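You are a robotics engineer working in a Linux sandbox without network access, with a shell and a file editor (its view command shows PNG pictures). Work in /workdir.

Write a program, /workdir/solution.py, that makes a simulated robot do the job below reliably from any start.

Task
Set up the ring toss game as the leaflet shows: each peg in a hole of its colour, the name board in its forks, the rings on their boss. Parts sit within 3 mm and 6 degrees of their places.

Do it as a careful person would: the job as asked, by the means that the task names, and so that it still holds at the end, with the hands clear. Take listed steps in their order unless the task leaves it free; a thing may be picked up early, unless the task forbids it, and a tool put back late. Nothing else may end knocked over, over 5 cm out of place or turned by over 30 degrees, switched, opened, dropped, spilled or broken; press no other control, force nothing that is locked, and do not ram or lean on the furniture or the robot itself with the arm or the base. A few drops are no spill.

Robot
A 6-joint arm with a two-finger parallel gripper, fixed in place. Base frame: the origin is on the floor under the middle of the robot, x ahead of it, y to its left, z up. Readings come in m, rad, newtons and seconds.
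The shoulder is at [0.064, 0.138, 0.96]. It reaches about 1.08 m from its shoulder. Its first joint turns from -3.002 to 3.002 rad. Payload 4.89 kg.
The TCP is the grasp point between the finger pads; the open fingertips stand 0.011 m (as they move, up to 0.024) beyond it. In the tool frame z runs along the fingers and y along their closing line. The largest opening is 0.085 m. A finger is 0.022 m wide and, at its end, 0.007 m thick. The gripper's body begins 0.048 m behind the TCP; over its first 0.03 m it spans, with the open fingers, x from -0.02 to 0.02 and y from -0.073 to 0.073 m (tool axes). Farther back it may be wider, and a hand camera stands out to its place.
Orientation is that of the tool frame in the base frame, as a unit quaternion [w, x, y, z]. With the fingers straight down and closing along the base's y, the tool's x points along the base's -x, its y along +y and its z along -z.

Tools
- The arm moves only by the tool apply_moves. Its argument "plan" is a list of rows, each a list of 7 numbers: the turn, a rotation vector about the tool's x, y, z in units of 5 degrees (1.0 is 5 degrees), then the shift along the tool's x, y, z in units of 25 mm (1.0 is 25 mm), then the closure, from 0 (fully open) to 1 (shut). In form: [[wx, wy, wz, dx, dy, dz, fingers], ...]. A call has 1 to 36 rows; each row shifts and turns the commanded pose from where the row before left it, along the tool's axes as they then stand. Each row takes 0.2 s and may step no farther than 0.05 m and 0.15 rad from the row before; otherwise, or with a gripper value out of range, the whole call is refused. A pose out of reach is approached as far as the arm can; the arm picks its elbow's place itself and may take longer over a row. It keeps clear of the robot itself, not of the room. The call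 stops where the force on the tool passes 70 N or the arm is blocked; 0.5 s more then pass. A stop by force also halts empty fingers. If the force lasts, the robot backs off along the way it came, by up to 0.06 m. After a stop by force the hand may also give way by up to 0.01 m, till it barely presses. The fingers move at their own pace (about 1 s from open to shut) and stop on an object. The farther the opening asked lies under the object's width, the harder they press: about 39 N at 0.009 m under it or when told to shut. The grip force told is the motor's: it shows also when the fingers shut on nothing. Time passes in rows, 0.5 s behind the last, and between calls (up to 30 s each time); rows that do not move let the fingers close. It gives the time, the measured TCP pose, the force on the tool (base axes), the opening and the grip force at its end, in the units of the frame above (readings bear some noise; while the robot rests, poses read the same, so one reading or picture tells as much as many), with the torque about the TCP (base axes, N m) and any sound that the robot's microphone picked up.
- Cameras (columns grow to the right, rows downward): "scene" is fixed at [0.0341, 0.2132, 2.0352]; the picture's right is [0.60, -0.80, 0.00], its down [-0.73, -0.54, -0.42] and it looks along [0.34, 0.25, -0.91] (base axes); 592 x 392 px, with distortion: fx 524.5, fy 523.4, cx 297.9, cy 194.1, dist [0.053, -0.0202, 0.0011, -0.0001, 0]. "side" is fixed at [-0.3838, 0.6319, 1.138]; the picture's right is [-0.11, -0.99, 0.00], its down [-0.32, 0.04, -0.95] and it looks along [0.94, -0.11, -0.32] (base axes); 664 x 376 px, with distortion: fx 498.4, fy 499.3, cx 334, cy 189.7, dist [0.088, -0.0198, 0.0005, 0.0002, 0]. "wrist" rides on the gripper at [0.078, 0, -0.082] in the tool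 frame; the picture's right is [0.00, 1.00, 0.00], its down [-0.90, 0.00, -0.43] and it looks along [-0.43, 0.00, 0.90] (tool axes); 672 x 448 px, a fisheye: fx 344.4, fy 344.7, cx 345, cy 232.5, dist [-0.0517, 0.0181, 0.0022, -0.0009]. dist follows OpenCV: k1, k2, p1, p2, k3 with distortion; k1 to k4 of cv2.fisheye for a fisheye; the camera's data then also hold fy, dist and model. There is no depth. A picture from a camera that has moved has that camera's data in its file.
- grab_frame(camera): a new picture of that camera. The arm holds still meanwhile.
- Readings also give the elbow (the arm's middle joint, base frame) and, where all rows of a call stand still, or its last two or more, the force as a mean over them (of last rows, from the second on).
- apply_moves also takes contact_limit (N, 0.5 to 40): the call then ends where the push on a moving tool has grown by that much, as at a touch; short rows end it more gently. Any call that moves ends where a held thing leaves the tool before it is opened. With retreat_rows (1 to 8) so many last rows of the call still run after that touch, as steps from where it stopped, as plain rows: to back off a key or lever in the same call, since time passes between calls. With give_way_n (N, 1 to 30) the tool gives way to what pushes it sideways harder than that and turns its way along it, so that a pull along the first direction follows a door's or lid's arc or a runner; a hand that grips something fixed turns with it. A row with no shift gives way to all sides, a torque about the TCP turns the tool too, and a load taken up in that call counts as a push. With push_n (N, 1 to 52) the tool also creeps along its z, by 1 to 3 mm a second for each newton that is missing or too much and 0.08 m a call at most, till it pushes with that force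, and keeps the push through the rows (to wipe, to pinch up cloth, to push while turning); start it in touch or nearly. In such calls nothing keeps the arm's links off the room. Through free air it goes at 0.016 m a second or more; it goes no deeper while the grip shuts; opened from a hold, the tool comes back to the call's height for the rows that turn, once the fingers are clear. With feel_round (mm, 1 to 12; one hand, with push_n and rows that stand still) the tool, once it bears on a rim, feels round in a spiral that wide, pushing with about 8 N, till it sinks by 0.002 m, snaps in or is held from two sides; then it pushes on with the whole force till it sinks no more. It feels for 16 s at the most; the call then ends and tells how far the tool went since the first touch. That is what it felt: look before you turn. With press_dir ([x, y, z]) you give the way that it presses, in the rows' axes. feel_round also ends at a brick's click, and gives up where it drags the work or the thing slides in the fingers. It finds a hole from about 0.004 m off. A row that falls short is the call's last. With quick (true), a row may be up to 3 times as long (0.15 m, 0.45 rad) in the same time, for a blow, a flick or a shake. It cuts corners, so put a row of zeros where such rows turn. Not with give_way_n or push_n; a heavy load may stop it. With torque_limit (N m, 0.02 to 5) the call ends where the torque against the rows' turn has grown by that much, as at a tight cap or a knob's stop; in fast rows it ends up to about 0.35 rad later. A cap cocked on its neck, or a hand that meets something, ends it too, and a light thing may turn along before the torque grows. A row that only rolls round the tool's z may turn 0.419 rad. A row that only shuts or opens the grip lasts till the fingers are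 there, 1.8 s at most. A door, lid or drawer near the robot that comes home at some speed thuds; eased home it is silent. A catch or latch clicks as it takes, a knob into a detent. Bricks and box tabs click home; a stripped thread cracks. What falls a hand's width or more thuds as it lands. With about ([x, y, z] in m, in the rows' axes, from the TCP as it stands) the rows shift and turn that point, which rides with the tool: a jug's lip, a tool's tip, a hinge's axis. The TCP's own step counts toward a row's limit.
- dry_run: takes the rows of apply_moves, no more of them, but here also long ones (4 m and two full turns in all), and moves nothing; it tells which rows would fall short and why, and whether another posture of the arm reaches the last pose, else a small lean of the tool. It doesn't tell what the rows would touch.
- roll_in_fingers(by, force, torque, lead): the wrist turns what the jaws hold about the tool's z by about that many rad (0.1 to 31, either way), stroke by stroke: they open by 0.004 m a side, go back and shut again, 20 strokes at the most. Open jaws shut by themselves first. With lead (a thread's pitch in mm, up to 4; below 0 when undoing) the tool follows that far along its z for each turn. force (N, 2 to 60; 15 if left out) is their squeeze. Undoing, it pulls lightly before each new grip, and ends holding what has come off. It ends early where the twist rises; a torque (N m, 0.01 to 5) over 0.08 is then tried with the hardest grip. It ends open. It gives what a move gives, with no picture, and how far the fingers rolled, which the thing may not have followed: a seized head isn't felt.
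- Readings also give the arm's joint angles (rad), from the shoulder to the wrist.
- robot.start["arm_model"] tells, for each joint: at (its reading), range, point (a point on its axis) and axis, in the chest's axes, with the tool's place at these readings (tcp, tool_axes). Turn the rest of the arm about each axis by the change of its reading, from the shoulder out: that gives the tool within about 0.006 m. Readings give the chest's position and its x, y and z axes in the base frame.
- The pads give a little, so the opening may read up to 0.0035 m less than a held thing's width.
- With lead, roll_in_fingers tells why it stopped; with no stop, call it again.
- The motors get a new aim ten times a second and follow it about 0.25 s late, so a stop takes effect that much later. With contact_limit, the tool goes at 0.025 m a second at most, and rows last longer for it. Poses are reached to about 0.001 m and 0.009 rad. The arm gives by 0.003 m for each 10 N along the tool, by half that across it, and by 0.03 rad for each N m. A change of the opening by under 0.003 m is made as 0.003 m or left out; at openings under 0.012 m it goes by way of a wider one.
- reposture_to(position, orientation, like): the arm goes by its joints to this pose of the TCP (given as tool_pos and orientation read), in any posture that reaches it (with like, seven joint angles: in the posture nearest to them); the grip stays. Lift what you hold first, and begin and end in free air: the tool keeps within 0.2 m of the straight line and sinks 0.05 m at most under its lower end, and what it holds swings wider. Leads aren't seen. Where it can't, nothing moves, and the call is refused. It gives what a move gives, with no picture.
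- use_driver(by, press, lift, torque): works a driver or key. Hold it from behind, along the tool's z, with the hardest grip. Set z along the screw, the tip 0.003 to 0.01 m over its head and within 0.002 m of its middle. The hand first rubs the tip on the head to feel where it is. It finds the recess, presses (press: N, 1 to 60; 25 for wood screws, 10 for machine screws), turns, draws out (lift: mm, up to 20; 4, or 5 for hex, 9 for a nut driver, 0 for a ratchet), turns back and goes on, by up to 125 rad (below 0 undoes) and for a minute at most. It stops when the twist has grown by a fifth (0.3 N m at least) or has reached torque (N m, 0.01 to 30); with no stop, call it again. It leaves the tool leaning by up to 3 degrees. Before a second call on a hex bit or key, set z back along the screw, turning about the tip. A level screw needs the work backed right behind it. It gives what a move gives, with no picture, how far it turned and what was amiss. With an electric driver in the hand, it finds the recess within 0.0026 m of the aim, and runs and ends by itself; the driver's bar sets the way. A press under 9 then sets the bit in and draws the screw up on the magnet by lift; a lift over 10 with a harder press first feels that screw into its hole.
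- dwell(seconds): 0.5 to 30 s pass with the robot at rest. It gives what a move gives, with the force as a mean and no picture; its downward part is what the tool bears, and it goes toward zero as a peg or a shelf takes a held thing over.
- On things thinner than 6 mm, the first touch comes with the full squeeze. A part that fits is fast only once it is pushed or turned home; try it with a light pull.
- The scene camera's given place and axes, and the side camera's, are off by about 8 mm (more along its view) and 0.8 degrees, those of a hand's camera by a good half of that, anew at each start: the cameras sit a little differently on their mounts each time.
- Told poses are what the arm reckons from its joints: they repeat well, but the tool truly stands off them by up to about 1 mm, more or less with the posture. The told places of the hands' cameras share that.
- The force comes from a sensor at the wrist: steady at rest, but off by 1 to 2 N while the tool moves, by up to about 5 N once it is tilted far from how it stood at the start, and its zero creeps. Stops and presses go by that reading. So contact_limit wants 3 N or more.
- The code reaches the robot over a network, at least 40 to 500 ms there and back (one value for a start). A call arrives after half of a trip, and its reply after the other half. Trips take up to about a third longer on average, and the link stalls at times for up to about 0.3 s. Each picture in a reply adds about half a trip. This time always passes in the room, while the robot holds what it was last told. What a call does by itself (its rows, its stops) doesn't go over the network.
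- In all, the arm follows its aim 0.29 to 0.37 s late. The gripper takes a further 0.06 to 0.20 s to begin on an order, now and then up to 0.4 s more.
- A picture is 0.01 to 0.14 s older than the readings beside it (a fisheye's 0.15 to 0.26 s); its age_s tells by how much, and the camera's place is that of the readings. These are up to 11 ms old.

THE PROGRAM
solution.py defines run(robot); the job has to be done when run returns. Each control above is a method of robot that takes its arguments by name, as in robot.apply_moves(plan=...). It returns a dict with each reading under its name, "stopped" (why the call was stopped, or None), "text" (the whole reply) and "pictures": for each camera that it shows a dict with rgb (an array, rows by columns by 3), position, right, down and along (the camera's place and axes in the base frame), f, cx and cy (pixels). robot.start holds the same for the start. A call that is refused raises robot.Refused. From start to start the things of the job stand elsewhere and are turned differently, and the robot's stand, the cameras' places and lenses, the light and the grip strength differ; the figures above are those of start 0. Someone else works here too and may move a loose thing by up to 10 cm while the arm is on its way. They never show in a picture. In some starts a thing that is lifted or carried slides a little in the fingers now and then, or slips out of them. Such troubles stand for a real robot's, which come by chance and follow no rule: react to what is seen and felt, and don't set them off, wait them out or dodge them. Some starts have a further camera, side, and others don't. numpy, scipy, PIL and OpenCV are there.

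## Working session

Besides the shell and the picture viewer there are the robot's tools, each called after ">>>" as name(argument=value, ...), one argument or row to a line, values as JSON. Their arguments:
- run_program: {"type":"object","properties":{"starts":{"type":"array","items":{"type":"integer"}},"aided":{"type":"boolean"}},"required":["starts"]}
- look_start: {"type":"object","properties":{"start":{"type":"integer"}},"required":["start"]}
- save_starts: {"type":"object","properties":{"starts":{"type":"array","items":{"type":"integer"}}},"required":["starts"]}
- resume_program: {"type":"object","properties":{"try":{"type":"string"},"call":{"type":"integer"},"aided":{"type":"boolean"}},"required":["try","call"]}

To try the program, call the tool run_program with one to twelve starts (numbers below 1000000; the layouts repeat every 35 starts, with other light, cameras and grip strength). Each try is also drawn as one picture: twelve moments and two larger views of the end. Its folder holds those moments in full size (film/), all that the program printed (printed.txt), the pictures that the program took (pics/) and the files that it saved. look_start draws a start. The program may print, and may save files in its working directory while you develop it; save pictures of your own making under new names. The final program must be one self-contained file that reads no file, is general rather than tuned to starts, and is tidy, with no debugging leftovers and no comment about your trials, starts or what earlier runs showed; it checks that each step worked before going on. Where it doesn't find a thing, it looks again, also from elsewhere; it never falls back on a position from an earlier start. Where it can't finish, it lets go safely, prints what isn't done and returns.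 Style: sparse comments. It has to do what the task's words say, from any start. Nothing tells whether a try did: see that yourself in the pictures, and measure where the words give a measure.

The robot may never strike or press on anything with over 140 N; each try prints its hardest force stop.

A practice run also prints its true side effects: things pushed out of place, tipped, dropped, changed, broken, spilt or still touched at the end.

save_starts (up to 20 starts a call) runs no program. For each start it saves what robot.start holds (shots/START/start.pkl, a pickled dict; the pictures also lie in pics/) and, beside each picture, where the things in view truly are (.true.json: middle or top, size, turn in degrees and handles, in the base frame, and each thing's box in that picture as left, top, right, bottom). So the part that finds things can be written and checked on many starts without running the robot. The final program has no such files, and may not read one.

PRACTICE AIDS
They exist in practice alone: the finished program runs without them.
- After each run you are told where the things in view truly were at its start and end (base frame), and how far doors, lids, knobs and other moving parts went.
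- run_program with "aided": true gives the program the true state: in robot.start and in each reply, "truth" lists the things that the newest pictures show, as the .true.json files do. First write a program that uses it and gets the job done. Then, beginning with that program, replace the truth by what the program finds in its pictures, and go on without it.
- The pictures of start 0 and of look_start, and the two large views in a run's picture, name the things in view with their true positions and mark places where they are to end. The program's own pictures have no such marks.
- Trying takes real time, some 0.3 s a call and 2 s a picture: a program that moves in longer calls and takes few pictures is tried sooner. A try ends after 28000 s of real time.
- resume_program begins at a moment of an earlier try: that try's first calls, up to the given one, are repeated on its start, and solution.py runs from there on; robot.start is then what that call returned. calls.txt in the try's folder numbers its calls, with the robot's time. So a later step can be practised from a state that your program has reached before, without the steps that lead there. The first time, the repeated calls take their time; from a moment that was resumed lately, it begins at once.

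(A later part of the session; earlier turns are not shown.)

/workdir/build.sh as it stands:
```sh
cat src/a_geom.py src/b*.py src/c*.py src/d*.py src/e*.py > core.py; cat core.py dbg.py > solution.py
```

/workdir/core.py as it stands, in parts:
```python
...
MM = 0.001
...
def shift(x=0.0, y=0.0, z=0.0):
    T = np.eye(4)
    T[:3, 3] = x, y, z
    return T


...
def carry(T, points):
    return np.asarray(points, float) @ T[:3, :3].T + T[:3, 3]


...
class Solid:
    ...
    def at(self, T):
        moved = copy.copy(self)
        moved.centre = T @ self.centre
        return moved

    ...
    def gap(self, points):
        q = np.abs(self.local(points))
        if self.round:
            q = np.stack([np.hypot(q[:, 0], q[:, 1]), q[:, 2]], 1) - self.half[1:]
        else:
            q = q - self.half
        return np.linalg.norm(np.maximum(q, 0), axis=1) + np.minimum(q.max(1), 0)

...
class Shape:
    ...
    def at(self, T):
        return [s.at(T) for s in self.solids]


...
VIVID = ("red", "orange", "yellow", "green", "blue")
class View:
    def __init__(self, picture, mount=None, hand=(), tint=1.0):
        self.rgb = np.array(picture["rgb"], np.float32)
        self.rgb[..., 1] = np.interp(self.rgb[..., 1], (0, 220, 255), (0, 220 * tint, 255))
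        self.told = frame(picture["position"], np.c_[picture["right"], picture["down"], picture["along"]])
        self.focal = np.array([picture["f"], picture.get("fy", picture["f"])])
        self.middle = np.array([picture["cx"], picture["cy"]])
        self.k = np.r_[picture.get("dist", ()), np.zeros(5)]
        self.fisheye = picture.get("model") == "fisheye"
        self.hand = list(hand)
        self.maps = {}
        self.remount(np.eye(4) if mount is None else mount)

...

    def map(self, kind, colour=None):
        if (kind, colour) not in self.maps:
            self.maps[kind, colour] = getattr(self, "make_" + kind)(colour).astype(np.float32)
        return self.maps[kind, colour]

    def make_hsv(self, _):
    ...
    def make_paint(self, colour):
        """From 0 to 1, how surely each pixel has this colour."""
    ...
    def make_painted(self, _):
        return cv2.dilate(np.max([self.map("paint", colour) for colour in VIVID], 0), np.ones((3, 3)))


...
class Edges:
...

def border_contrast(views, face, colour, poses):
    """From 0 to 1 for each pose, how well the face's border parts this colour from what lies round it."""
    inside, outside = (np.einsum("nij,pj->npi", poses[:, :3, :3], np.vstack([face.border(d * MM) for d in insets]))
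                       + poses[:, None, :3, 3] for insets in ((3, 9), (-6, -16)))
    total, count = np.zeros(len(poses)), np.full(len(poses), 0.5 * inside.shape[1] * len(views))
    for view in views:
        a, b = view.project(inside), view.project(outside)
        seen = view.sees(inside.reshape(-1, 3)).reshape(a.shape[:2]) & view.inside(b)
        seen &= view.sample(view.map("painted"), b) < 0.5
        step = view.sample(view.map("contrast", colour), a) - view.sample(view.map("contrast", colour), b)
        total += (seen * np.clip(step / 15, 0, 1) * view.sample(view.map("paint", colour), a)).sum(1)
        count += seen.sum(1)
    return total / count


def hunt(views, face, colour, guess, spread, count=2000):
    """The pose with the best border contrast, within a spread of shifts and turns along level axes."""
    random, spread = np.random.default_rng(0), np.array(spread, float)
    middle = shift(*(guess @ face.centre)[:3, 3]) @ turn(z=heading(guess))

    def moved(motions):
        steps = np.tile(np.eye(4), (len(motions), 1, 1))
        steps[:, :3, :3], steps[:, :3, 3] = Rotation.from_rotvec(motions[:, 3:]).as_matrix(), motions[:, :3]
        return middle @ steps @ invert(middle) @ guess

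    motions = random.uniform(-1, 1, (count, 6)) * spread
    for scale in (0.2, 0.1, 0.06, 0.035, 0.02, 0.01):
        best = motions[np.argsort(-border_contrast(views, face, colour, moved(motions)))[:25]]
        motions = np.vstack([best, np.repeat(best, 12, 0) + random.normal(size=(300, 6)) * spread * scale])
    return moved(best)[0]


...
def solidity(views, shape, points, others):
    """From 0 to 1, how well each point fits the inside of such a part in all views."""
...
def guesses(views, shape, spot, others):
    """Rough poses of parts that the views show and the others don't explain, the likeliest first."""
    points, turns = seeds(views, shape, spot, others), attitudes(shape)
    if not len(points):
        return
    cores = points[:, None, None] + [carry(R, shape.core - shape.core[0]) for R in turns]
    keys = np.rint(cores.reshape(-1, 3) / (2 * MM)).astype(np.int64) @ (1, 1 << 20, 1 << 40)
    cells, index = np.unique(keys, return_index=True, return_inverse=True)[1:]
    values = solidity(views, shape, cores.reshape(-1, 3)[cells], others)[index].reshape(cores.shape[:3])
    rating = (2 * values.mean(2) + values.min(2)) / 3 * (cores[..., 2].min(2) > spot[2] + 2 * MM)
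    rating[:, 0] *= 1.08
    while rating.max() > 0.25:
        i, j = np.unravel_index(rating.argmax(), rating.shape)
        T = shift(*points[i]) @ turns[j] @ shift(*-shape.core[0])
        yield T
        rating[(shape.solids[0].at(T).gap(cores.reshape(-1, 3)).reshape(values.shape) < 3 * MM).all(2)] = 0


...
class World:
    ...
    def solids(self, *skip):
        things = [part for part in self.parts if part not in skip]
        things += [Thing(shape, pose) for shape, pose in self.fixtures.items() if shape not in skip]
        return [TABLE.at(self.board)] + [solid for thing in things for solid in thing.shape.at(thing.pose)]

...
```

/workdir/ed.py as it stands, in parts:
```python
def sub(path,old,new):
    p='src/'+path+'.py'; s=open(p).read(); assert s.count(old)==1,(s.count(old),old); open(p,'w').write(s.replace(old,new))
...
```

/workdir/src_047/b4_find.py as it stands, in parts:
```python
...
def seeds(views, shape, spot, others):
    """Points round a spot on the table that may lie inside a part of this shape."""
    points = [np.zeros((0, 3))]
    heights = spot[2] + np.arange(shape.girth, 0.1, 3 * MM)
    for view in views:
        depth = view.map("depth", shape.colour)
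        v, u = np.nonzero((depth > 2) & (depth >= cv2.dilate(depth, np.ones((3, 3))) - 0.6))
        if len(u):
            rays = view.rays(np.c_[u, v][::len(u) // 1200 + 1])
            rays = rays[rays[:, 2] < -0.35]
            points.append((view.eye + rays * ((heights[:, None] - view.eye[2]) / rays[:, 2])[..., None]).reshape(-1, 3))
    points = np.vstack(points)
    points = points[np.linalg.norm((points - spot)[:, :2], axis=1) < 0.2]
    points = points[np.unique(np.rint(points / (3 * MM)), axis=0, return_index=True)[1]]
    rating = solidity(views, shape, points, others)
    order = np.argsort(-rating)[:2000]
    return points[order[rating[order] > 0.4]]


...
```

```bash
cd /workdir && ls runs | tail -30; ls runs/059_start1167 runs/059_start1167/* | head -60; tail -5 runs/059_start1167/calls.txt; cat runs/059_start1167/printed.txt; cat rp.py; cat final.sh
```

```text
052_start1130
053_start1135
053_start1138
053_start1139
053_start1140
053_start1141
053_start1142
053_start1143
053_start1144
053_start1146
053_start1147
053_start1148
053_start1165
054_start1146
055_start1146
056_start1146
057_start1146
058_start1146
059_start1149
059_start1150
059_start1151
059_start1152
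059_start1153
059_start1155
059_start1156
059_start1157
059_start1158
059_start1167
059_start1181
059_start1183
runs/059_start1167/calls.txt
runs/059_start1167/film.png
runs/059_start1167/printed.txt
runs/059_start1167/solution.py

runs/059_start1167:
calls.txt
film
film.png
pics
printed.txt
solution.py

runs/059_start1167/film:
00_0s.png
01_8s.png
02_15s.png
03_23s.png
04_31s.png
05_45s.png
06_59s.png
07_79s.png
08_84s.png
09_93s.png
10_100s.png
11_100s.png

runs/059_start1167/pics:
000_scene.json
000_scene.png
000_side.json
000_side.png
000_wrist.json
000_wrist.png
003_wrist.json
003_wrist.png
006_wrist.json
006_wrist.png
008_wrist.json
008_wrist.png
011_wrist.json
011_wrist.png
013_wrist.json
013_wrist.png
016_wrist.json
016_wrist.png
018_wrist.json
018_wrist.png
022_wrist.json
022_wrist.png
025_wrist.json
025_wrist.png
027_wrist.json
027_wrist.png
030_wrist.json
030_wrist.png
035_wrist.json
035_wrist.png
037_wrist.json
037_wrist.png
28 89.3 s grab_frame
29 93.5 s apply_moves
30 93.6 s grab_frame
31 99.7 s apply_moves
32 99.8 s grab_frame
import pickle,glob,sys
from core import *
import core, tr
core.say=lambda *a:None
SH={s.name:s for s in STEPS+[BOARD,RACK,TRAY,LEAFLET]}
def load(run):
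    d=sorted(glob.glob('runs/'+run+'*'))[0]
    return pickle.load(open(d+'/log.pkl','rb')), int(d.split('start')[1])
def world(e):
    w=World(e['fix']['board']); w.fixtures={SH[k]:v for k,v in e['fix'].items()}; w.located={SH[k] for k in e['loc']}
    w.parts=[Thing(SH[n],T) for n,T in e['parts']]; return w
def view(e):
    p=dict(e['pic']); p['rgb']=cv2.imdecode(p['rgb'],1)
    return View(p,e['mount'],[s.at(e['tool']) for s in finger_solids(e['width'])])
def planner(e,s):
    return Planner(Kinematics(tr.start(s%35)),world(e))
def bf(w,T):
    E=invert(w.board)@T; return 'xyz %s axis %s'%(np.round(E[:3,3]*1000,1),np.round(E[:3,2],2))
def sheet(ims,n=3,k=1.0,out='v/a.png'):
    ims=[cv2.resize(np.clip(i,0,255).astype(np.uint8),None,fx=k,fy=k,interpolation=cv2.INTER_AREA) for i in ims]
    while len(ims)%n: ims.append(ims[0]*0)
    cv2.imwrite(out,np.vstack([np.hstack(ims[i:i+n]) for i in range(0,len(ims),n)]))
def show(L,idx,n=3,k=0.66):
    ims=[]
    for i in idx:
        im=np.ascontiguousarray(view(L[i]).rgb[...,::-1]).astype(np.uint8); cv2.putText(im,'%d t%d'%(i,L[i]['t']),(5,25),0,0.8,(255,255,255),2); ims.append(im)
    sheet(ims,n,k)
def changes(L,name,a=0,b=None):
    last=set()
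    for i,e in list(enumerate(L))[a:b]:
        if not e['fix']: continue
        B=invert(e['fix']['board']); t={(tuple(np.rint(carry(B,x['centre'])*1000).astype(int).tolist()),x['tilt']) for x in e['truth'] or [] if name in x['name']}
        new=[x for x in t if not any(np.abs(np.subtract(x[0],y[0])).max()<3 and abs(x[1]-y[1])<3 for y in last)]
        if new: print(i,int(e['t']),name,new)
        last=t
sh build.sh; grep -v '^ *say(\|^ *DEBUG\.' core.py > final.py; cp final.py solution.py
```

```bash
cd /workdir && cat ed.py && cat src/a_geom.py | sed -n 1,40p && grep -n "core" src/b1_model.py && diff <(cat cand_059.py) solution.py && echo same
```

```text
def sub(path,old,new):
    p='src/'+path+'.py'; s=open(p).read(); assert s.count(old)==1,(s.count(old),old); open(p,'w').write(s.replace(old,new))
def span(path,a,b,new):
    p='src/'+path+'.py'; s=open(p).read(); i=s.index(a); j=s.index(b,i) if b else len(s); open(p,'w').write(s[:i]+new+s[j:])
"""Sets up the ring toss game in the leaflet's order: forks, name board, pegs, rings."""
import collections
import copy
import functools
import itertools

import cv2
import numpy as np
from scipy.ndimage import maximum_filter1d
from scipy.spatial.transform import Rotation

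MM = 0.001
UP = np.array([0.0, 0.0, 1.0])


# ---------------------------------------------------------------- geometry

def shift(x=0.0, y=0.0, z=0.0):
    T = np.eye(4)
    T[:3, 3] = x, y, z
    return T


def turn(x=0.0, y=0.0, z=0.0):
    T = np.eye(4)
    T[:3, :3] = cv2.Rodrigues(np.array([x, y, z], float))[0]
    return T


def frame(origin, axes):
    T = shift(*origin)
    u, _, vt = np.linalg.svd(axes)
    T[:3, :3] = u @ vt
    return T


def invert(T):
    out = np.eye(4)
    out[:3, :3] = T[:3, :3].T
    out[:3, 3] = -T[:3, 3] @ T[:3, :3]
26:    points along its core, half its thickness and its places on the board."""
28:    def __init__(self, name, solids, pieces, core=(), girth=0.0, places=(), length=0.0):
31:        self.core, self.girth, self.length = np.array(core, float) * MM, girth * MM, length * MM
33:        self.skin = np.vstack([s.surface(4 * MM if len(core) else 0.05) for s in solids])
42:    core = [(0, 0, z) for z in ((14 + length) / 2, *np.linspace(20, length - 7, 4))]
44:                 core, 8, [(x, y, 10) for c, x, y in HOLES if c == colour], length)
same
```

```bash
cd /workdir && rm -rf src_059 && cp -r src src_059 && cp core.py core_059.py && cat > e24.py <<'E'
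from ed import *
sub('b2_view','''        self.maps = {}
''','')
sub('b2_view','''    def map(self, kind, colour=None):
        if (kind, colour) not in self.maps:
            self.maps[kind, colour] = getattr(self, "make_" + kind)(colour).astype(np.float32)
        return self.maps[kind, colour]
''','''    @functools.lru_cache(maxsize=60)
    def map(self, kind, colour=None):
        return getattr(self, "make_" + kind)(colour).astype(np.float32)
''')
sub('b2_view','np.max([self.map("paint", colour) for colour in VIVID], 0)','np.max([self.make_paint(colour) for colour in VIVID], 0)')
sub('b4_find','''def border_contrast(views''','''def in_batches(function, items, size):
    """The function's values for all items, worked out a few at a time to spare memory."""
    return np.concatenate([function(batch) for batch in np.array_split(items, len(items) // size + 1)])


def border_contrast(views''')
sub('b4_find','''        best = motions[np.argsort(-border_contrast(views, face, colour, moved(motions)))[:25]]
''','''        contrast = in_batches(lambda poses: border_contrast(views, face, colour, poses), moved(motions), 400)
        best = motions[np.argsort(-contrast)[:25]]
''')
sub('b4_find','''    cores = points[:, None, None] + [carry(R, shape.core - shape.core[0]) for R in turns]
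    keys = np.rint(cores.reshape(-1, 3) / (2 * MM)).astype(np.int64) @ (1, 1 << 20, 1 << 40)
    cells, index = np.unique(keys, return_index=True, return_inverse=True)[1:]
    values = solidity(views, shape, cores.reshape(-1, 3)[cells], others)[index].reshape(cores.shape[:3])
    rating = (2 * values.mean(2) + values.min(2)) / 3 * (cores[..., 2].min(2) > spot[2] + 2 * MM)
    rating[:, 0] *= 1.08
    while rating.max() > 0.25:
        i, j = np.unravel_index(rating.argmax(), rating.shape)
        T = shift(*points[i]) @ turns[j] @ shift(*-shape.core[0])
        yield T
        rating[(shape.solids[0].at(T).gap(cores.reshape(-1, 3)).reshape(values.shape) < 3 * MM).all(2)] = 0
''','''    offsets = np.array([carry(R, shape.core - shape.core[0]) for R in turns])

    def rate(batch):
        cores = batch[:, None, None] + offsets
        keys = np.rint(cores.reshape(-1, 3) / (2 * MM)).astype(np.int64) @ (1, 1 << 20, 1 << 40)
        cells, index = np.unique(keys, return_index=True, return_inverse=True)[1:]
        values = solidity(views, shape, cores.reshape(-1, 3)[cells], others)[index].reshape(cores.shape[:3])
        return (2 * values.mean(2) + values.min(2)) / 3 * (cores[..., 2].min(2) > spot[2] + 2 * MM)

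    def within(batch, solid):
        cores = batch[:, None, None] + offsets
        return (solid.gap(cores.reshape(-1, 3)).reshape(cores.shape[:3]) < 3 * MM).all(2)

    rating = in_batches(rate, points, 250)
    rating[:, 0] *= 1.08
    while rating.max() > 0.25:
        i, j = np.unravel_index(rating.argmax(), rating.shape)
        T = shift(*points[i]) @ turns[j] @ shift(*-shape.core[0])
        yield T
        rating[in_batches(functools.partial(within, solid=shape.solids[0].at(T)), points, 250)] = 0
''')
E
python e24.py && cat build.sh && sh final.sh && sed -i 's/,\[sum(m.nbytes for m in v.maps.values())>>20 for v in vs\]//; s/; print(list(vs\[0\].maps))/; print(View.map.cache_info())/' t104.py && export OMP_NUM_THREADS=1 && time python t104.py 059_start1167; sed -n 40,62p src/b1_model.py
```

```text
cat src/a_geom.py src/b*.py src/c*.py src/d*.py src/e*.py > core.py; cat core.py dbg.py > solution.py
import 81
cal 190 197
look 254 288 [2, 1, 0, 0, 0, 3] ['tray']
look 254 288 [2, 1, 3, 3, 3, 3] ['leaflet', 'tray', 'rack']
leaf 273 288
{'border_contrast': 40, 'hunt': 40, 'fit': 2, 'track_fixture': 27, 'solidity': 24, 'seeds': 15, 'find': 36, 'best_sign': 5, 'update': 47, 'locate_leaflet': 40}
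CacheInfo(hits=9059, misses=321, maxsize=60, currsize=60)
    profile = ((7.2, 14.4), (7.8, 15.4), (7.8, length - 5.5), (6.2, length - 2.3), (4.2, length - 0.3))
    body = np.vstack([circle(*ring) for ring in profile])
    core = [(0, 0, z) for z in ((14 + length) / 2, *np.linspace(20, length - 7, 4))]
    return Shape(colour + " peg", [cylinder(8, 14, length, colour=colour), cylinder(5, 0, 14)], [(colour, body)],
                 core, 8, [(x, y, 10) for c, x, y in HOLES if c == colour], length)


def fork_shape():
    stem = Solid((-10, -11, 14), (10, 11, SLOT_FLOOR))
    prongs = [Solid((-10, y, SLOT_FLOOR - 1), (10, y + 6.5, 75)) for y in (-11, 4.5)]
    return Shape("fork", [Solid((-10, -11, 14), (10, 11, 75), colour="green"), cylinder(5, 0, 14)],
                 [("green", s.corners()) for s in [stem, *prongs]],
                 [(0, 0, z) for z in (40, 21, 30, 50, 58)], 10, [(-115, 112, 10), (45, 112, 10)], 75)


def sign_shape():
    solids = [Solid((-100, -4, 12), (100, 4, 60)), Solid((-69, -4, 0), (69, 4, 13))]
    shape = Shape("name board", solids, [("white", solids[0].corners()[1::2])],
                  [(x, 0, 60) for x in (0, -90, -45, 45, 90)], 4, [(-35, 112, 48)])
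    shape.face = solids[0]
    return shape


real	0m32.599s
user	0m32.225s
sys	0m0.308s
```

```bash
cd /workdir && python - <<'E'
from ed import *
sub('b4_find','return points[order[rating[order] > 0.4]]','return points[np.sort(order[rating[order] > 0.4])]')
E
sed -i 's/points, 120)/points, 250)/' src/b4_find.py && sh final.sh; export OMP_NUM_THREADS=1; python t105.py 059_start1167 core & python t105.py 059_start1181 core; wait; ls t9*.py t10*.py | xargs wc -l | tail -20; head -30 t100.py t101.py t102.py
```

```text
['059_start1181', 'core'] peak 282 time 19.8 1.3 15 92.78168915633167 26.184251415839796
['RssAnon:\t  217344 kB\n', 'RssFile:\t   52676 kB\n']
['059_start1167', 'core'] peak 283 time 20.0 1.4 15 90.54357121098231 26.522570364150756
['RssAnon:\t  218356 kB\n', 'RssFile:\t   52632 kB\n']
   28 t10.py
   18 t100.py
   15 t101.py
   20 t102.py
   15 t103.py
   33 t104.py
   13 t105.py
   23 t9.py
   19 t90.py
   21 t91.py
   35 t92.py
   10 t93.py
   22 t94.py
   27 t95.py
   21 t96.py
   18 t97.py
   16 t98.py
   15 t99.py
  369 total
==> t100.py <==
from replay import *
import tr
t=Tape('047_start1132'); print(t.calibrate(),t.tint); w=t.world
def fx(): print({k.name:(np.round((invert(w.board)@v)[:2,3]*1000),round(np.degrees(heading(invert(w.board)@v)),1),k in w.located) for k,v in w.fixtures.items() if k is not BOARD})
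fx()
for k,x in enumerate((0.3,-0.28)):
    w.update([t.view(c,0.085) for c in t.calls[7+4*k:11+4*k]],carry(w.board,(x,0.04,0.03)),0.2); fx()
print([(p.shape.name,bf(w,p.pose)) for p in w.of(FORK)+w.of(SIGN)], w.missing())
pl=Planner(Kinematics(tr.start(1132%35)),w)
f=w.of(FORK)[0]; print(collections.Counter(pl.homes(f).kinds)); print([[b.shape.name for b in w.blockers(FORK,T)] for T in w.due(FORK)])
print(t.calls[15:40],[c for c in t.calls if 380<c<470])
ims=[]
for c in t.calls[1:15]:
    v=t.view(c,0.085); i=np.ascontiguousarray(v.rgb[...,::-1]).astype(np.uint8)
    P=carry(w.fixtures[LEAFLET],LEAFLET.solids[0].border(0.001)); P=P[v.sees(P)]
    for p in v.project(P): cv2.circle(i,tuple(np.rint(p).astype(int).tolist()),4,(255,0,255),-1)
    ims.append(i)
sheet(ims,5,0.5)

==> t101.py <==
from replay import *
import tr
t=Tape('047_start1132'); t.calibrate(); t.survey(); w=t.world
def fx(): print({k.name:(np.round((invert(w.board)@v)[:2,3]*1000),round(np.degrees(heading(invert(w.board)@v)),1),k in w.located) for k,v in w.fixtures.items() if k is LEAFLET})
pl=Planner(Kinematics(tr.start(1132%35)),w); ims=[]
f=min(w.of(FORK),key=lambda p:np.linalg.norm(p.middle))
for cs,spot in (((34,36),f.middle),((414,416,418,420),w.board[:3,3]+0.05*UP)):
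    vs=[t.view(c,0.085) for c in cs]; w.update(vs,spot,0.02); fx()
    print([(p.shape.name,bf(w,p.pose)) for p in w.of(FORK)],collections.Counter(pl.homes(f).kinds))
    for v in vs:
        i=np.ascontiguousarray(v.rgb[...,::-1]).astype(np.uint8)
        P=carry(w.fixtures[LEAFLET],LEAFLET.solids[0].border(0.001)); P=P[v.sees(P)]
        for p in v.project(P): cv2.circle(i,tuple(np.rint(p).astype(int).tolist()),4,(255,0,255),-1)
        ims.append(i)
sheet(ims,3,0.6)

==> t102.py <==
from replay import *
import glob,os,pickle
runs=sorted(os.path.basename(d) for p in ('045_*','046_*','047_*','053_*') for d in glob.glob('runs/'+p))
k=int(sys.argv[1]); out={}
for run in runs[k::2]:
    try:
        t=Tape(run); t.calibrate(); w=t.world
    except Exception as e: print(run,e); continue
    V=[t.view(c,0.085) for c in t.calls[1:15]]
    def st(): 
        E=invert(w.board)@w.fixtures[LEAFLET]; return '%5.0f %4.0f %5.1f %s'%(E[0,3]*1000,E[1,3]*1000,np.degrees(heading(E)),'L' if LEAFLET in w.located else '-')
    for j,x in enumerate((0.3,-0.28)):
        for s in (RACK,TRAY,LEAFLET): w.track_fixture(s,V[6+4*j:10+4*j],carry(w.board,(x,0.04,0.03)))
    a=st(); out[run]=(t.mount,t.tint,{s.name:T for s,T in w.fixtures.items()})
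    face=LEAFLET.solids[0]; guess=w.board@BEHIND_BOARD; others=w.solids(LEAFLET)[1:]
    T=hunt(V,face,'white',guess,(0.16,0.06,0,0,0,0.25)); c=border_contrast(V,face,'white',T[None])[0]
    w.fixtures[LEAFLET]=T; b=st()
    w.fixtures[LEAFLET]=fit(V,LEAFLET,T,SLIDING,others,(8,4,2))
    print(int(run[9:])%35,run,'|',a,'| all',b,'%.2f'%c,'|',st(),flush=True)
pickle.dump(out,open('leaf%d.pkl'%k,'wb'))
```

>>> run_program(
  starts=[1202,1216,1187,1159,1160,1161,1162,1163,1164,1166,1168,1169],
)

```text
start 1202: the program ran to its end; ended at 946 s after 398 calls; force stops 0; side effects: none; picture: runs/060_start1202/film.png
truly, at the start (base frame, m): ring toss board middle [0.357, 0.634, 0.754], turned -48.0 degrees; yellow peg middle [0.219, 0.82, 0.768], turned -45.0 degrees; blue peg middle [0.255, 0.856, 0.775], turned -45.0 degrees; red peg middle [0.112, 0.802, 0.752], turned -177.0 degrees; red peg middle [0.182, 0.734, 0.752], turned 48.0 degrees; yellow peg middle [0.184, 0.856, 0.768], turned -45.0 degrees; blue peg middle [0.219, 0.891, 0.775], turned -45.0 degrees; blue peg middle [0.184, 0.926, 0.775], turned -45.0 degrees; red peg middle [0.079, 0.833, 0.752], turned 116.0 degrees; yellow peg middle [0.148, 0.891, 0.768], turned -45.0 degrees; green fork post middle [0.567, 0.513, 0.765], turned 106.0 degrees; green fork post middle [0.651, 0.41, 0.766], turned -45.0 degrees; name board middle [0.668, 0.499, 0.758], turned -45.0 degrees; orange ring middle [0.505, 0.453, 0.734], turned -45.0 degrees; orange ring middle [0.564, 0.394, 0.734], turned -45.0 degrees; orange ring middle [0.622, 0.335, 0.734], turned -45.0 degrees
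truly, at the end (base frame, m): ring toss board middle [0.357, 0.634, 0.754], turned -48.0 degrees; yellow peg middle [0.327, 0.653, 0.77], turned -63.0 degrees; blue peg middle [0.223, 0.661, 0.777], turned -68.0 degrees; red peg middle [0.273, 0.605, 0.762], turned -177.0 degrees; red peg middle [0.277, 0.709, 0.762], turned 39.0 degrees; yellow peg middle [0.323, 0.55, 0.77], turned -80.0 degrees; blue peg middle [0.377, 0.598, 0.777], turned -67.0 degrees; blue peg middle [0.38, 0.702, 0.777], turned -60.0 degrees; red peg middle [0.43, 0.646, 0.762], turned 78.0 degrees; yellow peg middle [0.329, 0.757, 0.77], turned -69.0 degrees; green fork post middle [0.47, 0.676, 0.767], turned 132.0 degrees; green fork post middle [0.363, 0.794, 0.767], turned -48.0 degrees; name board middle [0.416, 0.735, 0.798], turned -48.0 degrees; orange ring middle [0.377, 0.493, 0.75], turned 23.0 degrees; orange ring middle [0.378, 0.493, 0.774], turned -18.0 degrees; orange ring middle [0.377, 0.493, 0.762], turned -9.0 degrees
Trying again: something is in the way of a ring.
The game is set up.

start 1216: the program ran to its end; ended at 940 s after 422 calls; force stops 0; side effects: none; picture: runs/060_start1216/film.png
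truly, at the start (base frame, m): ring toss board middle [0.327, 0.536, 0.754], turned -42.0 degrees; yellow peg middle [0.219, 0.75, 0.768], turned -45.0 degrees; blue peg middle [0.255, 0.785, 0.775], turned -45.0 degrees; red peg middle [0.259, 0.878, 0.728], turned -35.0 degrees; red peg middle [0.236, 0.688, 0.745], turned 158.0 degrees; yellow peg middle [0.184, 0.785, 0.768], turned -45.0 degrees; blue peg middle [0.219, 0.82, 0.775], turned -45.0 degrees; blue peg middle [0.184, 0.856, 0.775], turned -45.0 degrees; red peg middle [0.129, 0.715, 0.752], turned 3.0 degrees; yellow peg middle [0.148, 0.82, 0.768], turned -45.0 degrees; green fork post middle [0.58, 0.41, 0.766], turned -45.0 degrees; green fork post middle [0.651, 0.339, 0.766], turned -45.0 degrees; name board middle [0.668, 0.428, 0.758], turned -45.0 degrees; orange ring middle [0.505, 0.382, 0.734], turned -45.0 degrees; orange ring middle [0.564, 0.323, 0.734], turned -45.0 degrees; orange ring middle [0.622, 0.264, 0.734], turned -45.0 degrees
truly, at the end (base frame, m): ring toss board middle [0.327, 0.536, 0.754], turned -42.0 degrees; yellow peg middle [0.302, 0.448, 0.77], turned -75.0 degrees; blue peg middle [0.19, 0.549, 0.777], turned -65.0 degrees; red peg middle [0.245, 0.498, 0.762], turned 44.0 degrees; red peg middle [0.239, 0.602, 0.762], turned 141.0 degrees; yellow peg middle [0.294, 0.552, 0.77], turned -73.0 degrees; blue peg middle [0.342, 0.605, 0.777], turned -75.0 degrees; blue peg middle [0.35, 0.502, 0.777], turned -65.0 degrees; red peg middle [0.398, 0.556, 0.762], turned -13.0 degrees; yellow peg middle [0.287, 0.655, 0.77], turned -59.0 degrees; green fork post middle [0.435, 0.589, 0.767], turned -42.0 degrees; green fork post middle [0.316, 0.697, 0.767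], turned -42.0 degrees; name board middle [0.375, 0.643, 0.798], turned -42.0 degrees; orange ring middle [0.362, 0.398, 0.75], turned -51.0 degrees; orange ring middle [0.361, 0.397, 0.762], turned 29.0 degrees; orange ring middle [0.362, 0.398, 0.774], turned 9.0 degrees
The game is set up.

start 1187: the program ran to its end; ended at 1019 s after 432 calls; force stops 0; side effects: none; picture: runs/060_start1187/film.png
truly, at the start (base frame, m): ring toss board middle [0.452, 0.515, 0.754], turned -45.0 degrees; yellow peg middle [0.325, 0.714, 0.768], turned -45.0 degrees; blue peg middle [0.361, 0.75, 0.775], turned -45.0 degrees; red peg middle [0.363, 0.803, 0.752], turned 132.0 degrees; red peg middle [0.255, 0.714, 0.76], turned -45.0 degrees; yellow peg middle [0.29, 0.75, 0.768], turned -45.0 degrees; blue peg middle [0.325, 0.785, 0.775], turned -45.0 degrees; blue peg middle [0.29, 0.82, 0.775], turned -45.0 degrees; red peg middle [0.32, 0.844, 0.752], turned 30.0 degrees; yellow peg middle [0.255, 0.785, 0.768], turned -45.0 degrees; green fork post middle [0.686, 0.375, 0.766], turned -45.0 degrees; green fork post middle [0.757, 0.304, 0.766], turned -45.0 degrees; name board middle [0.774, 0.392, 0.758], turned -45.0 degrees; orange ring middle [0.611, 0.346, 0.734], turned -45.0 degrees; orange ring middle [0.67, 0.288, 0.734], turned -45.0 degrees; orange ring middle [0.728, 0.229, 0.734], turned -45.0 degrees
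truly, at the end (base frame, m): ring toss board middle [0.452, 0.515, 0.754], turned -45.0 degrees; yellow peg middle [0.417, 0.636, 0.77], turned -70.0 degrees; blue peg middle [0.474, 0.48, 0.777], turned -93.0 degrees; red peg middle [0.369, 0.481, 0.762], turned 109.0 degrees; red peg middle [0.366, 0.585, 0.762], turned -55.0 degrees; yellow peg middle [0.42, 0.532, 0.77], turned -80.0 degrees; blue peg middle [0.316, 0.534, 0.777], turned -70.0 degrees; blue peg middle [0.47, 0.584, 0.777], turned -66.0 degrees; red peg middle [0.524, 0.532, 0.762], turned -1.0 degrees; yellow peg middle [0.422, 0.428, 0.77], turned -81.0 degrees; green fork post middle [0.563, 0.563, 0.767], turned -45.0 degrees; green fork post middle [0.449, 0.676, 0.767], turned -45.0 degrees; name board middle [0.507, 0.619, 0.798], turned -45.0 degrees; orange ring middle [0.48, 0.377, 0.762], turned -59.0 degrees; orange ring middle [0.479, 0.377, 0.75], turned -21.0 degrees; orange ring middle [0.481, 0.375, 0.774], turned -57.0 degrees
Trying again: something is in the way of a ring.
The game is set up.

start 1159: the program ran to its end; ended at 1169 s after 458 calls; force stops 0; side effects: none; picture: runs/060_start1159/film.png
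truly, at the start (base frame, m): ring toss board middle [0.265, 0.549, 0.754], turned -45.0 degrees; yellow peg middle [0.148, 0.75, 0.768], turned -45.0 degrees; blue peg middle [0.184, 0.785, 0.775], turned -45.0 degrees; red peg middle [0.18, 0.705, 0.746], turned 66.0 degrees; red peg middle [0.128, 0.675, 0.752], turned -134.0 degrees; yellow peg middle [0.113, 0.785, 0.768], turned -45.0 degrees; blue peg middle [0.148, 0.82, 0.775], turned -45.0 degrees; blue peg middle [0.113, 0.856, 0.775], turned -45.0 degrees; red peg middle [0.013, 0.852, 0.728], turned 46.0 degrees; yellow peg middle [0.078, 0.82, 0.768], turned -45.0 degrees; green fork post middle [0.509, 0.41, 0.766], turned -45.0 degrees; green fork post middle [0.58, 0.34, 0.766], turned -45.0 degrees; name board middle [0.597, 0.428, 0.758], turned -45.0 degrees; orange ring middle [0.434, 0.382, 0.734], turned -45.0 degrees; orange ring middle [0.493, 0.323, 0.734], turned -45.0 degrees; orange ring middle [0.551, 0.265, 0.734], turned -45.0 degrees
truly, at the end (base frame, m): ring toss board middle [0.265, 0.549, 0.754], turned -45.0 degrees; yellow peg middle [0.232, 0.566, 0.77], turned -64.0 degrees; blue peg middle [0.286, 0.514, 0.777], turned -75.0 degrees; red peg middle [0.179, 0.619, 0.762], turned 59.0 degrees; red peg middle [0.182, 0.515, 0.762], turned -149.0 degrees; yellow peg middle [0.235, 0.463, 0.77], turned -64.0 degrees; blue peg middle [0.129, 0.568, 0.777], turned -50.0 degrees; blue peg middle [0.283, 0.618, 0.777], turned -74.0 degrees; red peg middle [0.336, 0.565, 0.762], turned -65.0 degrees; yellow peg middle [0.23, 0.67, 0.77], turned -74.0 degrees; green fork post middle [0.375, 0.598, 0.767], turned -45.0 degrees; green fork post middle [0.262, 0.71, 0.767],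 turned -45.0 degrees; name board middle [0.318, 0.654, 0.798], turned -45.0 degrees; orange ring middle [0.292, 0.409, 0.75], turned -57.0 degrees; orange ring middle [0.29, 0.411, 0.762], turned 23.0 degrees; orange ring middle [0.29, 0.41, 0.774], turned 3.0 degrees
The game is set up.

start 1160: the program ran to its end; ended at 942 s after 385 calls; force stops 0; side effects: none; picture: runs/060_start1160/film.png
truly, at the start (base frame, m): ring toss board middle [0.297, 0.569, 0.754], turned -47.0 degrees; yellow peg middle [0.148, 0.75, 0.768], turned -45.0 degrees; blue peg middle [0.184, 0.785, 0.775], turned -45.0 degrees; red peg middle [0.129, 0.897, 0.752], turned 63.0 degrees; red peg middle [0.078, 0.75, 0.76], turned -45.0 degrees; yellow peg middle [0.113, 0.785, 0.768], turned -45.0 degrees; blue peg middle [0.148, 0.82, 0.775], turned -45.0 degrees; blue peg middle [0.113, 0.856, 0.775], turned -45.0 degrees; red peg middle [0.102, 0.67, 0.752], turned 8.0 degrees; yellow peg middle [0.078, 0.82, 0.768], turned -45.0 degrees; green fork post middle [0.509, 0.41, 0.766], turned -45.0 degrees; green fork post middle [0.58, 0.339, 0.766], turned -45.0 degrees; name board middle [0.598, 0.428, 0.758], turned -45.0 degrees; orange ring middle [0.434, 0.382, 0.734], turned -45.0 degrees; orange ring middle [0.493, 0.323, 0.734], turned -45.0 degrees; orange ring middle [0.552, 0.264, 0.734], turned -45.0 degrees
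truly, at the end (base frame, m): ring toss board middle [0.297, 0.569, 0.754], turned -47.0 degrees; yellow peg middle [0.266, 0.588, 0.77], turned -70.0 degrees; blue peg middle [0.317, 0.534, 0.777], turned -82.0 degrees; red peg middle [0.37, 0.582, 0.762], turned 32.0 degrees; red peg middle [0.215, 0.643, 0.762], turned -56.0 degrees; yellow peg middle [0.265, 0.484, 0.77], turned -66.0 degrees; blue peg middle [0.162, 0.593, 0.777], turned -62.0 degrees; blue peg middle [0.318, 0.637, 0.777], turned -67.0 degrees; red peg middle [0.213, 0.539, 0.762], turned -8.0 degrees; yellow peg middle [0.267, 0.691, 0.77], turned -78.0 degrees; green fork post middle [0.409, 0.613, 0.767], turned -47.0 degrees; green fork post middle [0.3, 0.729, 0.767], turned -47.0 degrees; name board middle [0.354, 0.671, 0.798], turned -47.0 degrees; orange ring middle [0.32, 0.428, 0.75], turned 27.0 degrees; orange ring middle [0.32, 0.428, 0.762], turned 26.0 degrees; orange ring middle [0.32, 0.428, 0.774], turned -6.0 degrees
The game is set up.

start 1161: the program ran to its end; ended at 932 s after 404 calls; force stops 0; side effects: none; picture: runs/060_start1161/film.png
truly, at the start (base frame, m): ring toss board middle [0.384, 0.616, 0.754], turned -47.0 degrees; yellow peg middle [0.262, 0.791, 0.768], turned -45.0 degrees; blue peg middle [0.298, 0.826, 0.775], turned -45.0 degrees; red peg middle [0.227, 0.755, 0.76], turned -45.0 degrees; red peg middle [0.118, 0.768, 0.728], turned -46.0 degrees; yellow peg middle [0.227, 0.826, 0.768], turned -45.0 degrees; blue peg middle [0.262, 0.861, 0.775], turned -45.0 degrees; blue peg middle [0.227, 0.897, 0.775], turned -45.0 degrees; red peg middle [0.096, 0.817, 0.752], turned 108.0 degrees; yellow peg middle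 [0.192, 0.861, 0.768], turned -45.0 degrees; green fork post middle [0.595, 0.469, 0.765], turned -55.0 degrees; green fork post middle [0.686, 0.375, 0.766], turned -45.0 degrees; name board middle [0.703, 0.463, 0.758], turned -45.0 degrees; orange ring middle [0.54, 0.417, 0.734], turned -45.0 degrees; orange ring middle [0.599, 0.359, 0.734], turned -45.0 degrees; orange ring middle [0.658, 0.3, 0.734], turned -45.0 degrees
truly, at the end (base frame, m): ring toss board middle [0.385, 0.616, 0.754], turned -47.0 degrees; yellow peg middle [0.352, 0.531, 0.77], turned -83.0 degrees; blue peg middle [0.25, 0.641, 0.777], turned -61.0 degrees; red peg middle [0.458, 0.628, 0.762], turned -59.0 degrees; red peg middle [0.301, 0.586, 0.762], turned 73.0 degrees; yellow peg middle [0.353, 0.635, 0.77], turned -84.0 degrees; blue peg middle [0.405, 0.58, 0.777], turned -72.0 degrees; blue peg middle [0.406, 0.683, 0.777], turned -72.0 degrees; red peg middle [0.302, 0.69, 0.762], turned 129.0 degrees; yellow peg middle [0.356, 0.739, 0.77], turned -64.0 degrees; green fork post middle [0.497, 0.658, 0.767], turned -47.0 degrees; green fork post middle [0.388, 0.776, 0.767], turned -47.0 degrees; name board middle [0.443, 0.717, 0.798], turned -47.0 degrees; orange ring middle [0.406, 0.475, 0.75], turned -57.0 degrees; orange ring middle [0.406, 0.475, 0.762], turned 20.0 degrees; orange ring middle [0.406, 0.475, 0.774], turned 7.0 degrees
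The game is set up.

start 1162: the program ran to its end; ended at 1011 s after 412 calls; force stops 0; side effects: none; picture: runs/060_start1162/film.png
truly, at the start (base frame, m): ring toss board middle [0.506, 0.571, 0.754], turned -46.0 degrees; yellow peg middle [0.36, 0.75, 0.768], turned -45.0 degrees; blue peg middle [0.396, 0.785, 0.775], turned -45.0 degrees; red peg middle [0.291, 0.636, 0.752], turned -75.0 degrees; red peg middle [0.277, 0.898, 0.728], turned -134.0 degrees; yellow peg middle [0.325, 0.785, 0.768], turned -45.0 degrees; blue peg middle [0.36, 0.82, 0.775], turned -45.0 degrees; blue peg middle [0.325, 0.856, 0.775], turned -45.0 degrees; red peg middle [0.325, 0.713, 0.76], turned 84.0 degrees; yellow peg middle [0.29, 0.82, 0.768], turned -45.0 degrees; green fork post middle [0.688, 0.422, 0.765], turned -44.0 degrees; green fork post middle [0.792, 0.34, 0.766], turned -45.0 degrees; name board middle [0.81, 0.428, 0.758], turned -45.0 degrees; orange ring middle [0.646, 0.382, 0.734], turned -45.0 degrees; orange ring middle [0.705, 0.323, 0.734], turned -45.0 degrees; orange ring middle [0.764, 0.265, 0.734], turned -45.0 degrees
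truly, at the end (base frame, m): ring toss board middle [0.506, 0.571, 0.754], turned -46.0 degrees; yellow peg middle [0.474, 0.693, 0.77], turned -81.0 degrees; blue peg middle [0.371, 0.594, 0.777], turned -83.0 degrees; red peg middle [0.423, 0.644, 0.762], turned -79.0 degrees; red peg middle [0.577, 0.585, 0.762], turned -135.0 degrees; yellow peg middle [0.474, 0.59, 0.77], turned -81.0 degrees; blue peg middle [0.526, 0.639, 0.777], turned -81.0 degrees; blue peg middle [0.526, 0.536, 0.777], turned -79.0 degrees; red peg middle [0.422, 0.54, 0.762], turned 76.0 degrees; yellow peg middle [0.473, 0.486, 0.77], turned -68.0 degrees; green fork post middle [0.618, 0.616, 0.767], turned -47.0 degrees; green fork post middle [0.508, 0.732, 0.767], turned -47.0 degrees; name board middle [0.563, 0.673, 0.798], turned -46.0 degrees; orange ring middle [0.529, 0.431, 0.75], turned -30.0 degrees; orange ring middle [0.529, 0.431, 0.762], turned -32.0 degrees; orange ring middle [0.529, 0.431, 0.774], turned -55.0 degrees
The game is set up.

start 1163: the program ran to its end; ended at 997 s after 418 calls; force stops 0; side effects: none; picture: runs/060_start1163/film.png
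truly, at the start (base frame, m): ring toss board middle [0.387, 0.517, 0.754], turned -47.0 degrees; yellow peg middle [0.254, 0.714, 0.768], turned -45.0 degrees; blue peg middle [0.29, 0.75, 0.775], turned -45.0 degrees; red peg middle [0.307, 0.839, 0.728], turned 133.0 degrees; red peg middle [0.302, 0.706, 0.752], turned 176.0 degrees; yellow peg middle [0.219, 0.75, 0.768], turned -45.0 degrees; blue peg middle [0.254, 0.785, 0.775], turned -45.0 degrees; blue peg middle [0.219, 0.82, 0.775], turned -45.0 degrees; red peg middle [0.148, 0.75, 0.76], turned -45.0 degrees; yellow peg middle [0.184, 0.785, 0.768], turned -45.0 degrees; green fork post middle [0.587, 0.396, 0.765], turned -41.0 degrees; green fork post middle [0.686, 0.304, 0.766], turned -45.0 degrees; name board middle [0.703, 0.393, 0.758], turned -45.0 degrees; orange ring middle [0.54, 0.347, 0.734], turned -45.0 degrees; orange ring middle [0.599, 0.288, 0.734], turned -45.0 degrees; orange ring middle [0.658, 0.229, 0.734], turned -45.0 degrees
truly, at the end (base frame, m): ring toss board middle [0.387, 0.517, 0.754], turned -47.0 degrees; yellow peg middle [0.353, 0.432, 0.77], turned -82.0 degrees; blue peg middle [0.409, 0.585, 0.777], turned -81.0 degrees; red peg middle [0.303, 0.488, 0.762], turned -167.0 degrees; red peg middle [0.459, 0.529, 0.762], turned 167.0 degrees; yellow peg middle [0.356, 0.536, 0.77], turned -81.0 degrees; blue peg middle [0.253, 0.542, 0.777], turned -66.0 degrees; blue peg middle [0.406, 0.481, 0.777], turned -69.0 degrees; red peg middle [0.305, 0.591, 0.762], turned -57.0 degrees; yellow peg middle [0.358, 0.639, 0.77], turned -67.0 degrees; green fork post middle [0.5, 0.559, 0.767], turned -48.0 degrees; green fork post middle [0.392, 0.678, 0.767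], turned -48.0 degrees; name board middle [0.446, 0.619, 0.798], turned -48.0 degrees; orange ring middle [0.408, 0.376, 0.75], turned 19.0 degrees; orange ring middle [0.408, 0.376, 0.762], turned 20.0 degrees; orange ring middle [0.408, 0.376, 0.774], turned 11.0 degrees
The game is set up.

start 1164: the program ran to its end; ended at 976 s after 418 calls; force stops 0; side effects: none; picture: runs/060_start1164/film.png
truly, at the start (base frame, m): ring toss board middle [0.437, 0.571, 0.754], turned -44.0 degrees; yellow peg middle [0.29, 0.77, 0.768], turned -41.0 degrees; blue peg middle [0.322, 0.807, 0.775], turned -41.0 degrees; red peg middle [0.3, 0.703, 0.752], turned -33.0 degrees; red peg middle [0.257, 0.664, 0.752], turned -124.0 degrees; yellow peg middle [0.252, 0.802, 0.768], turned -41.0 degrees; blue peg middle [0.284, 0.84, 0.775], turned -41.0 degrees; blue peg middle [0.247, 0.873, 0.775], turned -41.0 degrees; red peg middle [0.361, 0.764, 0.728], turned 85.0 degrees; yellow peg middle [0.214, 0.835, 0.768], turned -41.0 degrees; green fork post middle [0.609, 0.445, 0.765], turned 11.0 degrees; green fork post middle [0.721, 0.339, 0.766], turned -45.0 degrees; name board middle [0.739, 0.428, 0.758], turned -45.0 degrees; orange ring middle [0.576, 0.382, 0.734], turned -45.0 degrees; orange ring middle [0.634, 0.323, 0.734], turned -45.0 degrees; orange ring middle [0.693, 0.264, 0.734], turned -45.0 degrees
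truly, at the end (base frame, m): ring toss board middle [0.437, 0.571, 0.754], turned -44.0 degrees; yellow peg middle [0.405, 0.588, 0.77], turned -75.0 degrees; blue peg middle [0.455, 0.64, 0.777], turned -78.0 degrees; red peg middle [0.351, 0.64, 0.762], turned -100.0 degrees; red peg middle [0.356, 0.536, 0.762], turned -133.0 degrees; yellow peg middle [0.401, 0.691, 0.77], turned -79.0 degrees; blue peg middle [0.301, 0.588, 0.777], turned -75.0 degrees; blue peg middle [0.459, 0.536, 0.777], turned -65.0 degrees; red peg middle [0.509, 0.588, 0.762], turned -104.0 degrees; yellow peg middle [0.41, 0.484, 0.77], turned -80.0 degrees; green fork post middle [0.547, 0.62, 0.767], turned -44.0 degrees; green fork post middle [0.432, 0.732, 0.767], turned -44.0 degrees; name board middle [0.489, 0.677, 0.798], turned -44.0 degrees; orange ring middle [0.467, 0.432, 0.75], turned 27.0 degrees; orange ring middle [0.467, 0.432, 0.762], turned 37.0 degrees; orange ring middle [0.467, 0.432, 0.774], turned 13.0 degrees
The game is set up.

start 1166: the program ran to its end; ended at 960 s after 416 calls; force stops 0; side effects: none; picture: runs/060_start1166/film.png
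truly, at the start (base frame, m): ring toss board middle [0.502, 0.573, 0.754], turned -45.0 degrees; yellow peg middle [0.348, 0.763, 0.768], turned -51.0 degrees; blue peg middle [0.387, 0.794, 0.775], turned -51.0 degrees; red peg middle [0.337, 0.677, 0.752], turned 46.0 degrees; red peg middle [0.375, 0.714, 0.728], turned -9.0 degrees; yellow peg middle [0.316, 0.801, 0.768], turned -51.0 degrees; blue peg middle [0.355, 0.833, 0.775], turned -51.0 degrees; blue peg middle [0.324, 0.872, 0.775], turned -51.0 degrees; red peg middle [0.246, 0.809, 0.76], turned -51.0 degrees; yellow peg middle [0.285, 0.84, 0.768], turned -51.0 degrees; green fork post middle [0.692, 0.424, 0.765], turned -111.0 degrees; green fork post middle [0.792, 0.339, 0.766], turned -45.0 degrees; name board middle [0.81, 0.428, 0.758], turned -45.0 degrees; orange ring middle [0.646, 0.382, 0.734], turned -45.0 degrees; orange ring middle [0.705, 0.323, 0.734], turned -45.0 degrees; orange ring middle [0.764, 0.264, 0.734], turned -45.0 degrees
truly, at the end (base frame, m): ring toss board middle [0.502, 0.573, 0.754], turned -45.0 degrees; yellow peg middle [0.468, 0.694, 0.77], turned -73.0 degrees; blue peg middle [0.366, 0.592, 0.777], turned -74.0 degrees; red peg middle [0.417, 0.643, 0.762], turned 6.0 degrees; red peg middle [0.574, 0.588, 0.762], turned -105.0 degrees; yellow peg middle [0.47, 0.59, 0.77], turned -82.0 degrees; blue peg middle [0.523, 0.537, 0.777], turned -90.0 degrees; blue peg middle [0.521, 0.641, 0.777], turned -57.0 degrees; red peg middle [0.419, 0.54, 0.762], turned -60.0 degrees; yellow peg middle [0.472, 0.486, 0.77], turned -88.0 degrees; green fork post middle [0.613, 0.62, 0.767], turned -45.0 degrees; green fork post middle [0.5, 0.733, 0.767],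 turned -45.0 degrees; name board middle [0.557, 0.676, 0.798], turned -45.0 degrees; orange ring middle [0.53, 0.433, 0.75], turned -37.0 degrees; orange ring middle [0.529, 0.433, 0.762], turned -30.0 degrees; orange ring middle [0.529, 0.434, 0.774], turned -47.0 degrees
The game is set up.

start 1168: the program ran to its end; ended at 1016 s after 412 calls; force stops 0; side effects: none; picture: runs/060_start1168/film.png
truly, at the start (base frame, m): ring toss board middle [0.423, 0.641, 0.754], turned -46.0 degrees; yellow peg middle [0.29, 0.82, 0.768], turned -45.0 degrees; blue peg middle [0.325, 0.856, 0.775], turned -45.0 degrees; red peg middle [0.254, 0.785, 0.76], turned -45.0 degrees; red peg middle [0.267, 0.968, 0.752], turned 153.0 degrees; yellow peg middle [0.254, 0.856, 0.768], turned -45.0 degrees; blue peg middle [0.29, 0.891, 0.775], turned -45.0 degrees; blue peg middle [0.254, 0.926, 0.775], turned -45.0 degrees; red peg middle [0.349, 0.935, 0.728], turned 134.0 degrees; yellow peg middle [0.219, 0.891, 0.768], turned -45.0 degrees; green fork post middle [0.626, 0.524, 0.765], turned -159.0 degrees; green fork post middle [0.721, 0.41, 0.766], turned -45.0 degrees; name board middle [0.739, 0.499, 0.758], turned -45.0 degrees; orange ring middle [0.575, 0.453, 0.734], turned -45.0 degrees; orange ring middle [0.634, 0.394, 0.734], turned -45.0 degrees; orange ring middle [0.693, 0.335, 0.734], turned -45.0 degrees
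truly, at the end (base frame, m): ring toss board middle [0.423, 0.641, 0.754], turned -46.0 degrees; yellow peg middle [0.39, 0.556, 0.77], turned -73.0 degrees; blue peg middle [0.443, 0.605, 0.777], turned -73.0 degrees; red peg middle [0.495, 0.655, 0.762], turned -59.0 degrees; red peg middle [0.34, 0.61, 0.762], turned 141.0 degrees; yellow peg middle [0.391, 0.66, 0.77], turned -76.0 degrees; blue peg middle [0.287, 0.665, 0.777], turned -55.0 degrees; blue peg middle [0.443, 0.709, 0.777], turned -65.0 degrees; red peg middle [0.34, 0.713, 0.762], turned 89.0 degrees; yellow peg middle [0.391, 0.764, 0.77], turned -54.0 degrees; green fork post middle [0.424, 0.802, 0.767], turned -46.0 degrees; green fork post middle [0.535, 0.685, 0.767], turned -46.0 degrees; name board middle [0.48, 0.743, 0.798], turned -46.0 degrees; orange ring middle [0.446, 0.501, 0.75], turned 29.0 degrees; orange ring middle [0.446, 0.501, 0.762], turned 32.0 degrees; orange ring middle [0.446, 0.501, 0.774], turned 2.0 degrees
The game is set up.

start 1169: the program ran to its end; ended at 1003 s after 421 calls; force stops 0; side effects: none; picture: runs/060_start1169/film.png
truly, at the start (base frame, m): ring toss board middle [0.431, 0.644, 0.754], turned -45.0 degrees; yellow peg middle [0.29, 0.82, 0.768], turned -45.0 degrees; blue peg middle [0.325, 0.856, 0.775], turned -45.0 degrees; red peg middle [0.133, 0.851, 0.752], turned 178.0 degrees; red peg middle [0.338, 0.813, 0.752], turned -151.0 degrees; yellow peg middle [0.254, 0.856, 0.768], turned -45.0 degrees; blue peg middle [0.29, 0.891, 0.775], turned -45.0 degrees; blue peg middle [0.254, 0.926, 0.775], turned -45.0 degrees; red peg middle [0.148, 0.914, 0.728], turned 44.0 degrees; yellow peg middle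 [0.219, 0.891, 0.768], turned -45.0 degrees; green fork post middle [0.626, 0.51, 0.765], turned -83.0 degrees; green fork post middle [0.721, 0.41, 0.766], turned -45.0 degrees; name board middle [0.739, 0.499, 0.758], turned -45.0 degrees; orange ring middle [0.575, 0.453, 0.734], turned -45.0 degrees; orange ring middle [0.634, 0.394, 0.734], turned -45.0 degrees; orange ring middle [0.693, 0.335, 0.734], turned -45.0 degrees
truly, at the end (base frame, m): ring toss board middle [0.43, 0.641, 0.754], turned -45.0 degrees; yellow peg middle [0.399, 0.555, 0.77], turned -80.0 degrees; blue peg middle [0.45, 0.71, 0.777], turned -84.0 degrees; red peg middle [0.502, 0.657, 0.762], turned 157.0 degrees; red peg middle [0.347, 0.609, 0.762], turned -166.0 degrees; yellow peg middle [0.398, 0.659, 0.77], turned -81.0 degrees; blue peg middle [0.451, 0.606, 0.777], turned -63.0 degrees; blue peg middle [0.294, 0.662, 0.777], turned -53.0 degrees; red peg middle [0.346, 0.712, 0.762], turned -120.0 degrees; yellow peg middle [0.396, 0.763, 0.77], turned -65.0 degrees; green fork post middle [0.541, 0.688, 0.767], turned -45.0 degrees; green fork post middle [0.429, 0.802, 0.767], turned -46.0 degrees; name board middle [0.485, 0.744, 0.798], turned -45.0 degrees; orange ring middle [0.456, 0.5, 0.75], turned 32.0 degrees; orange ring middle [0.456, 0.5, 0.762], turned 26.0 degrees; orange ring middle [0.456, 0.501, 0.774], turned -5.0 degrees
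The game is set up.
```

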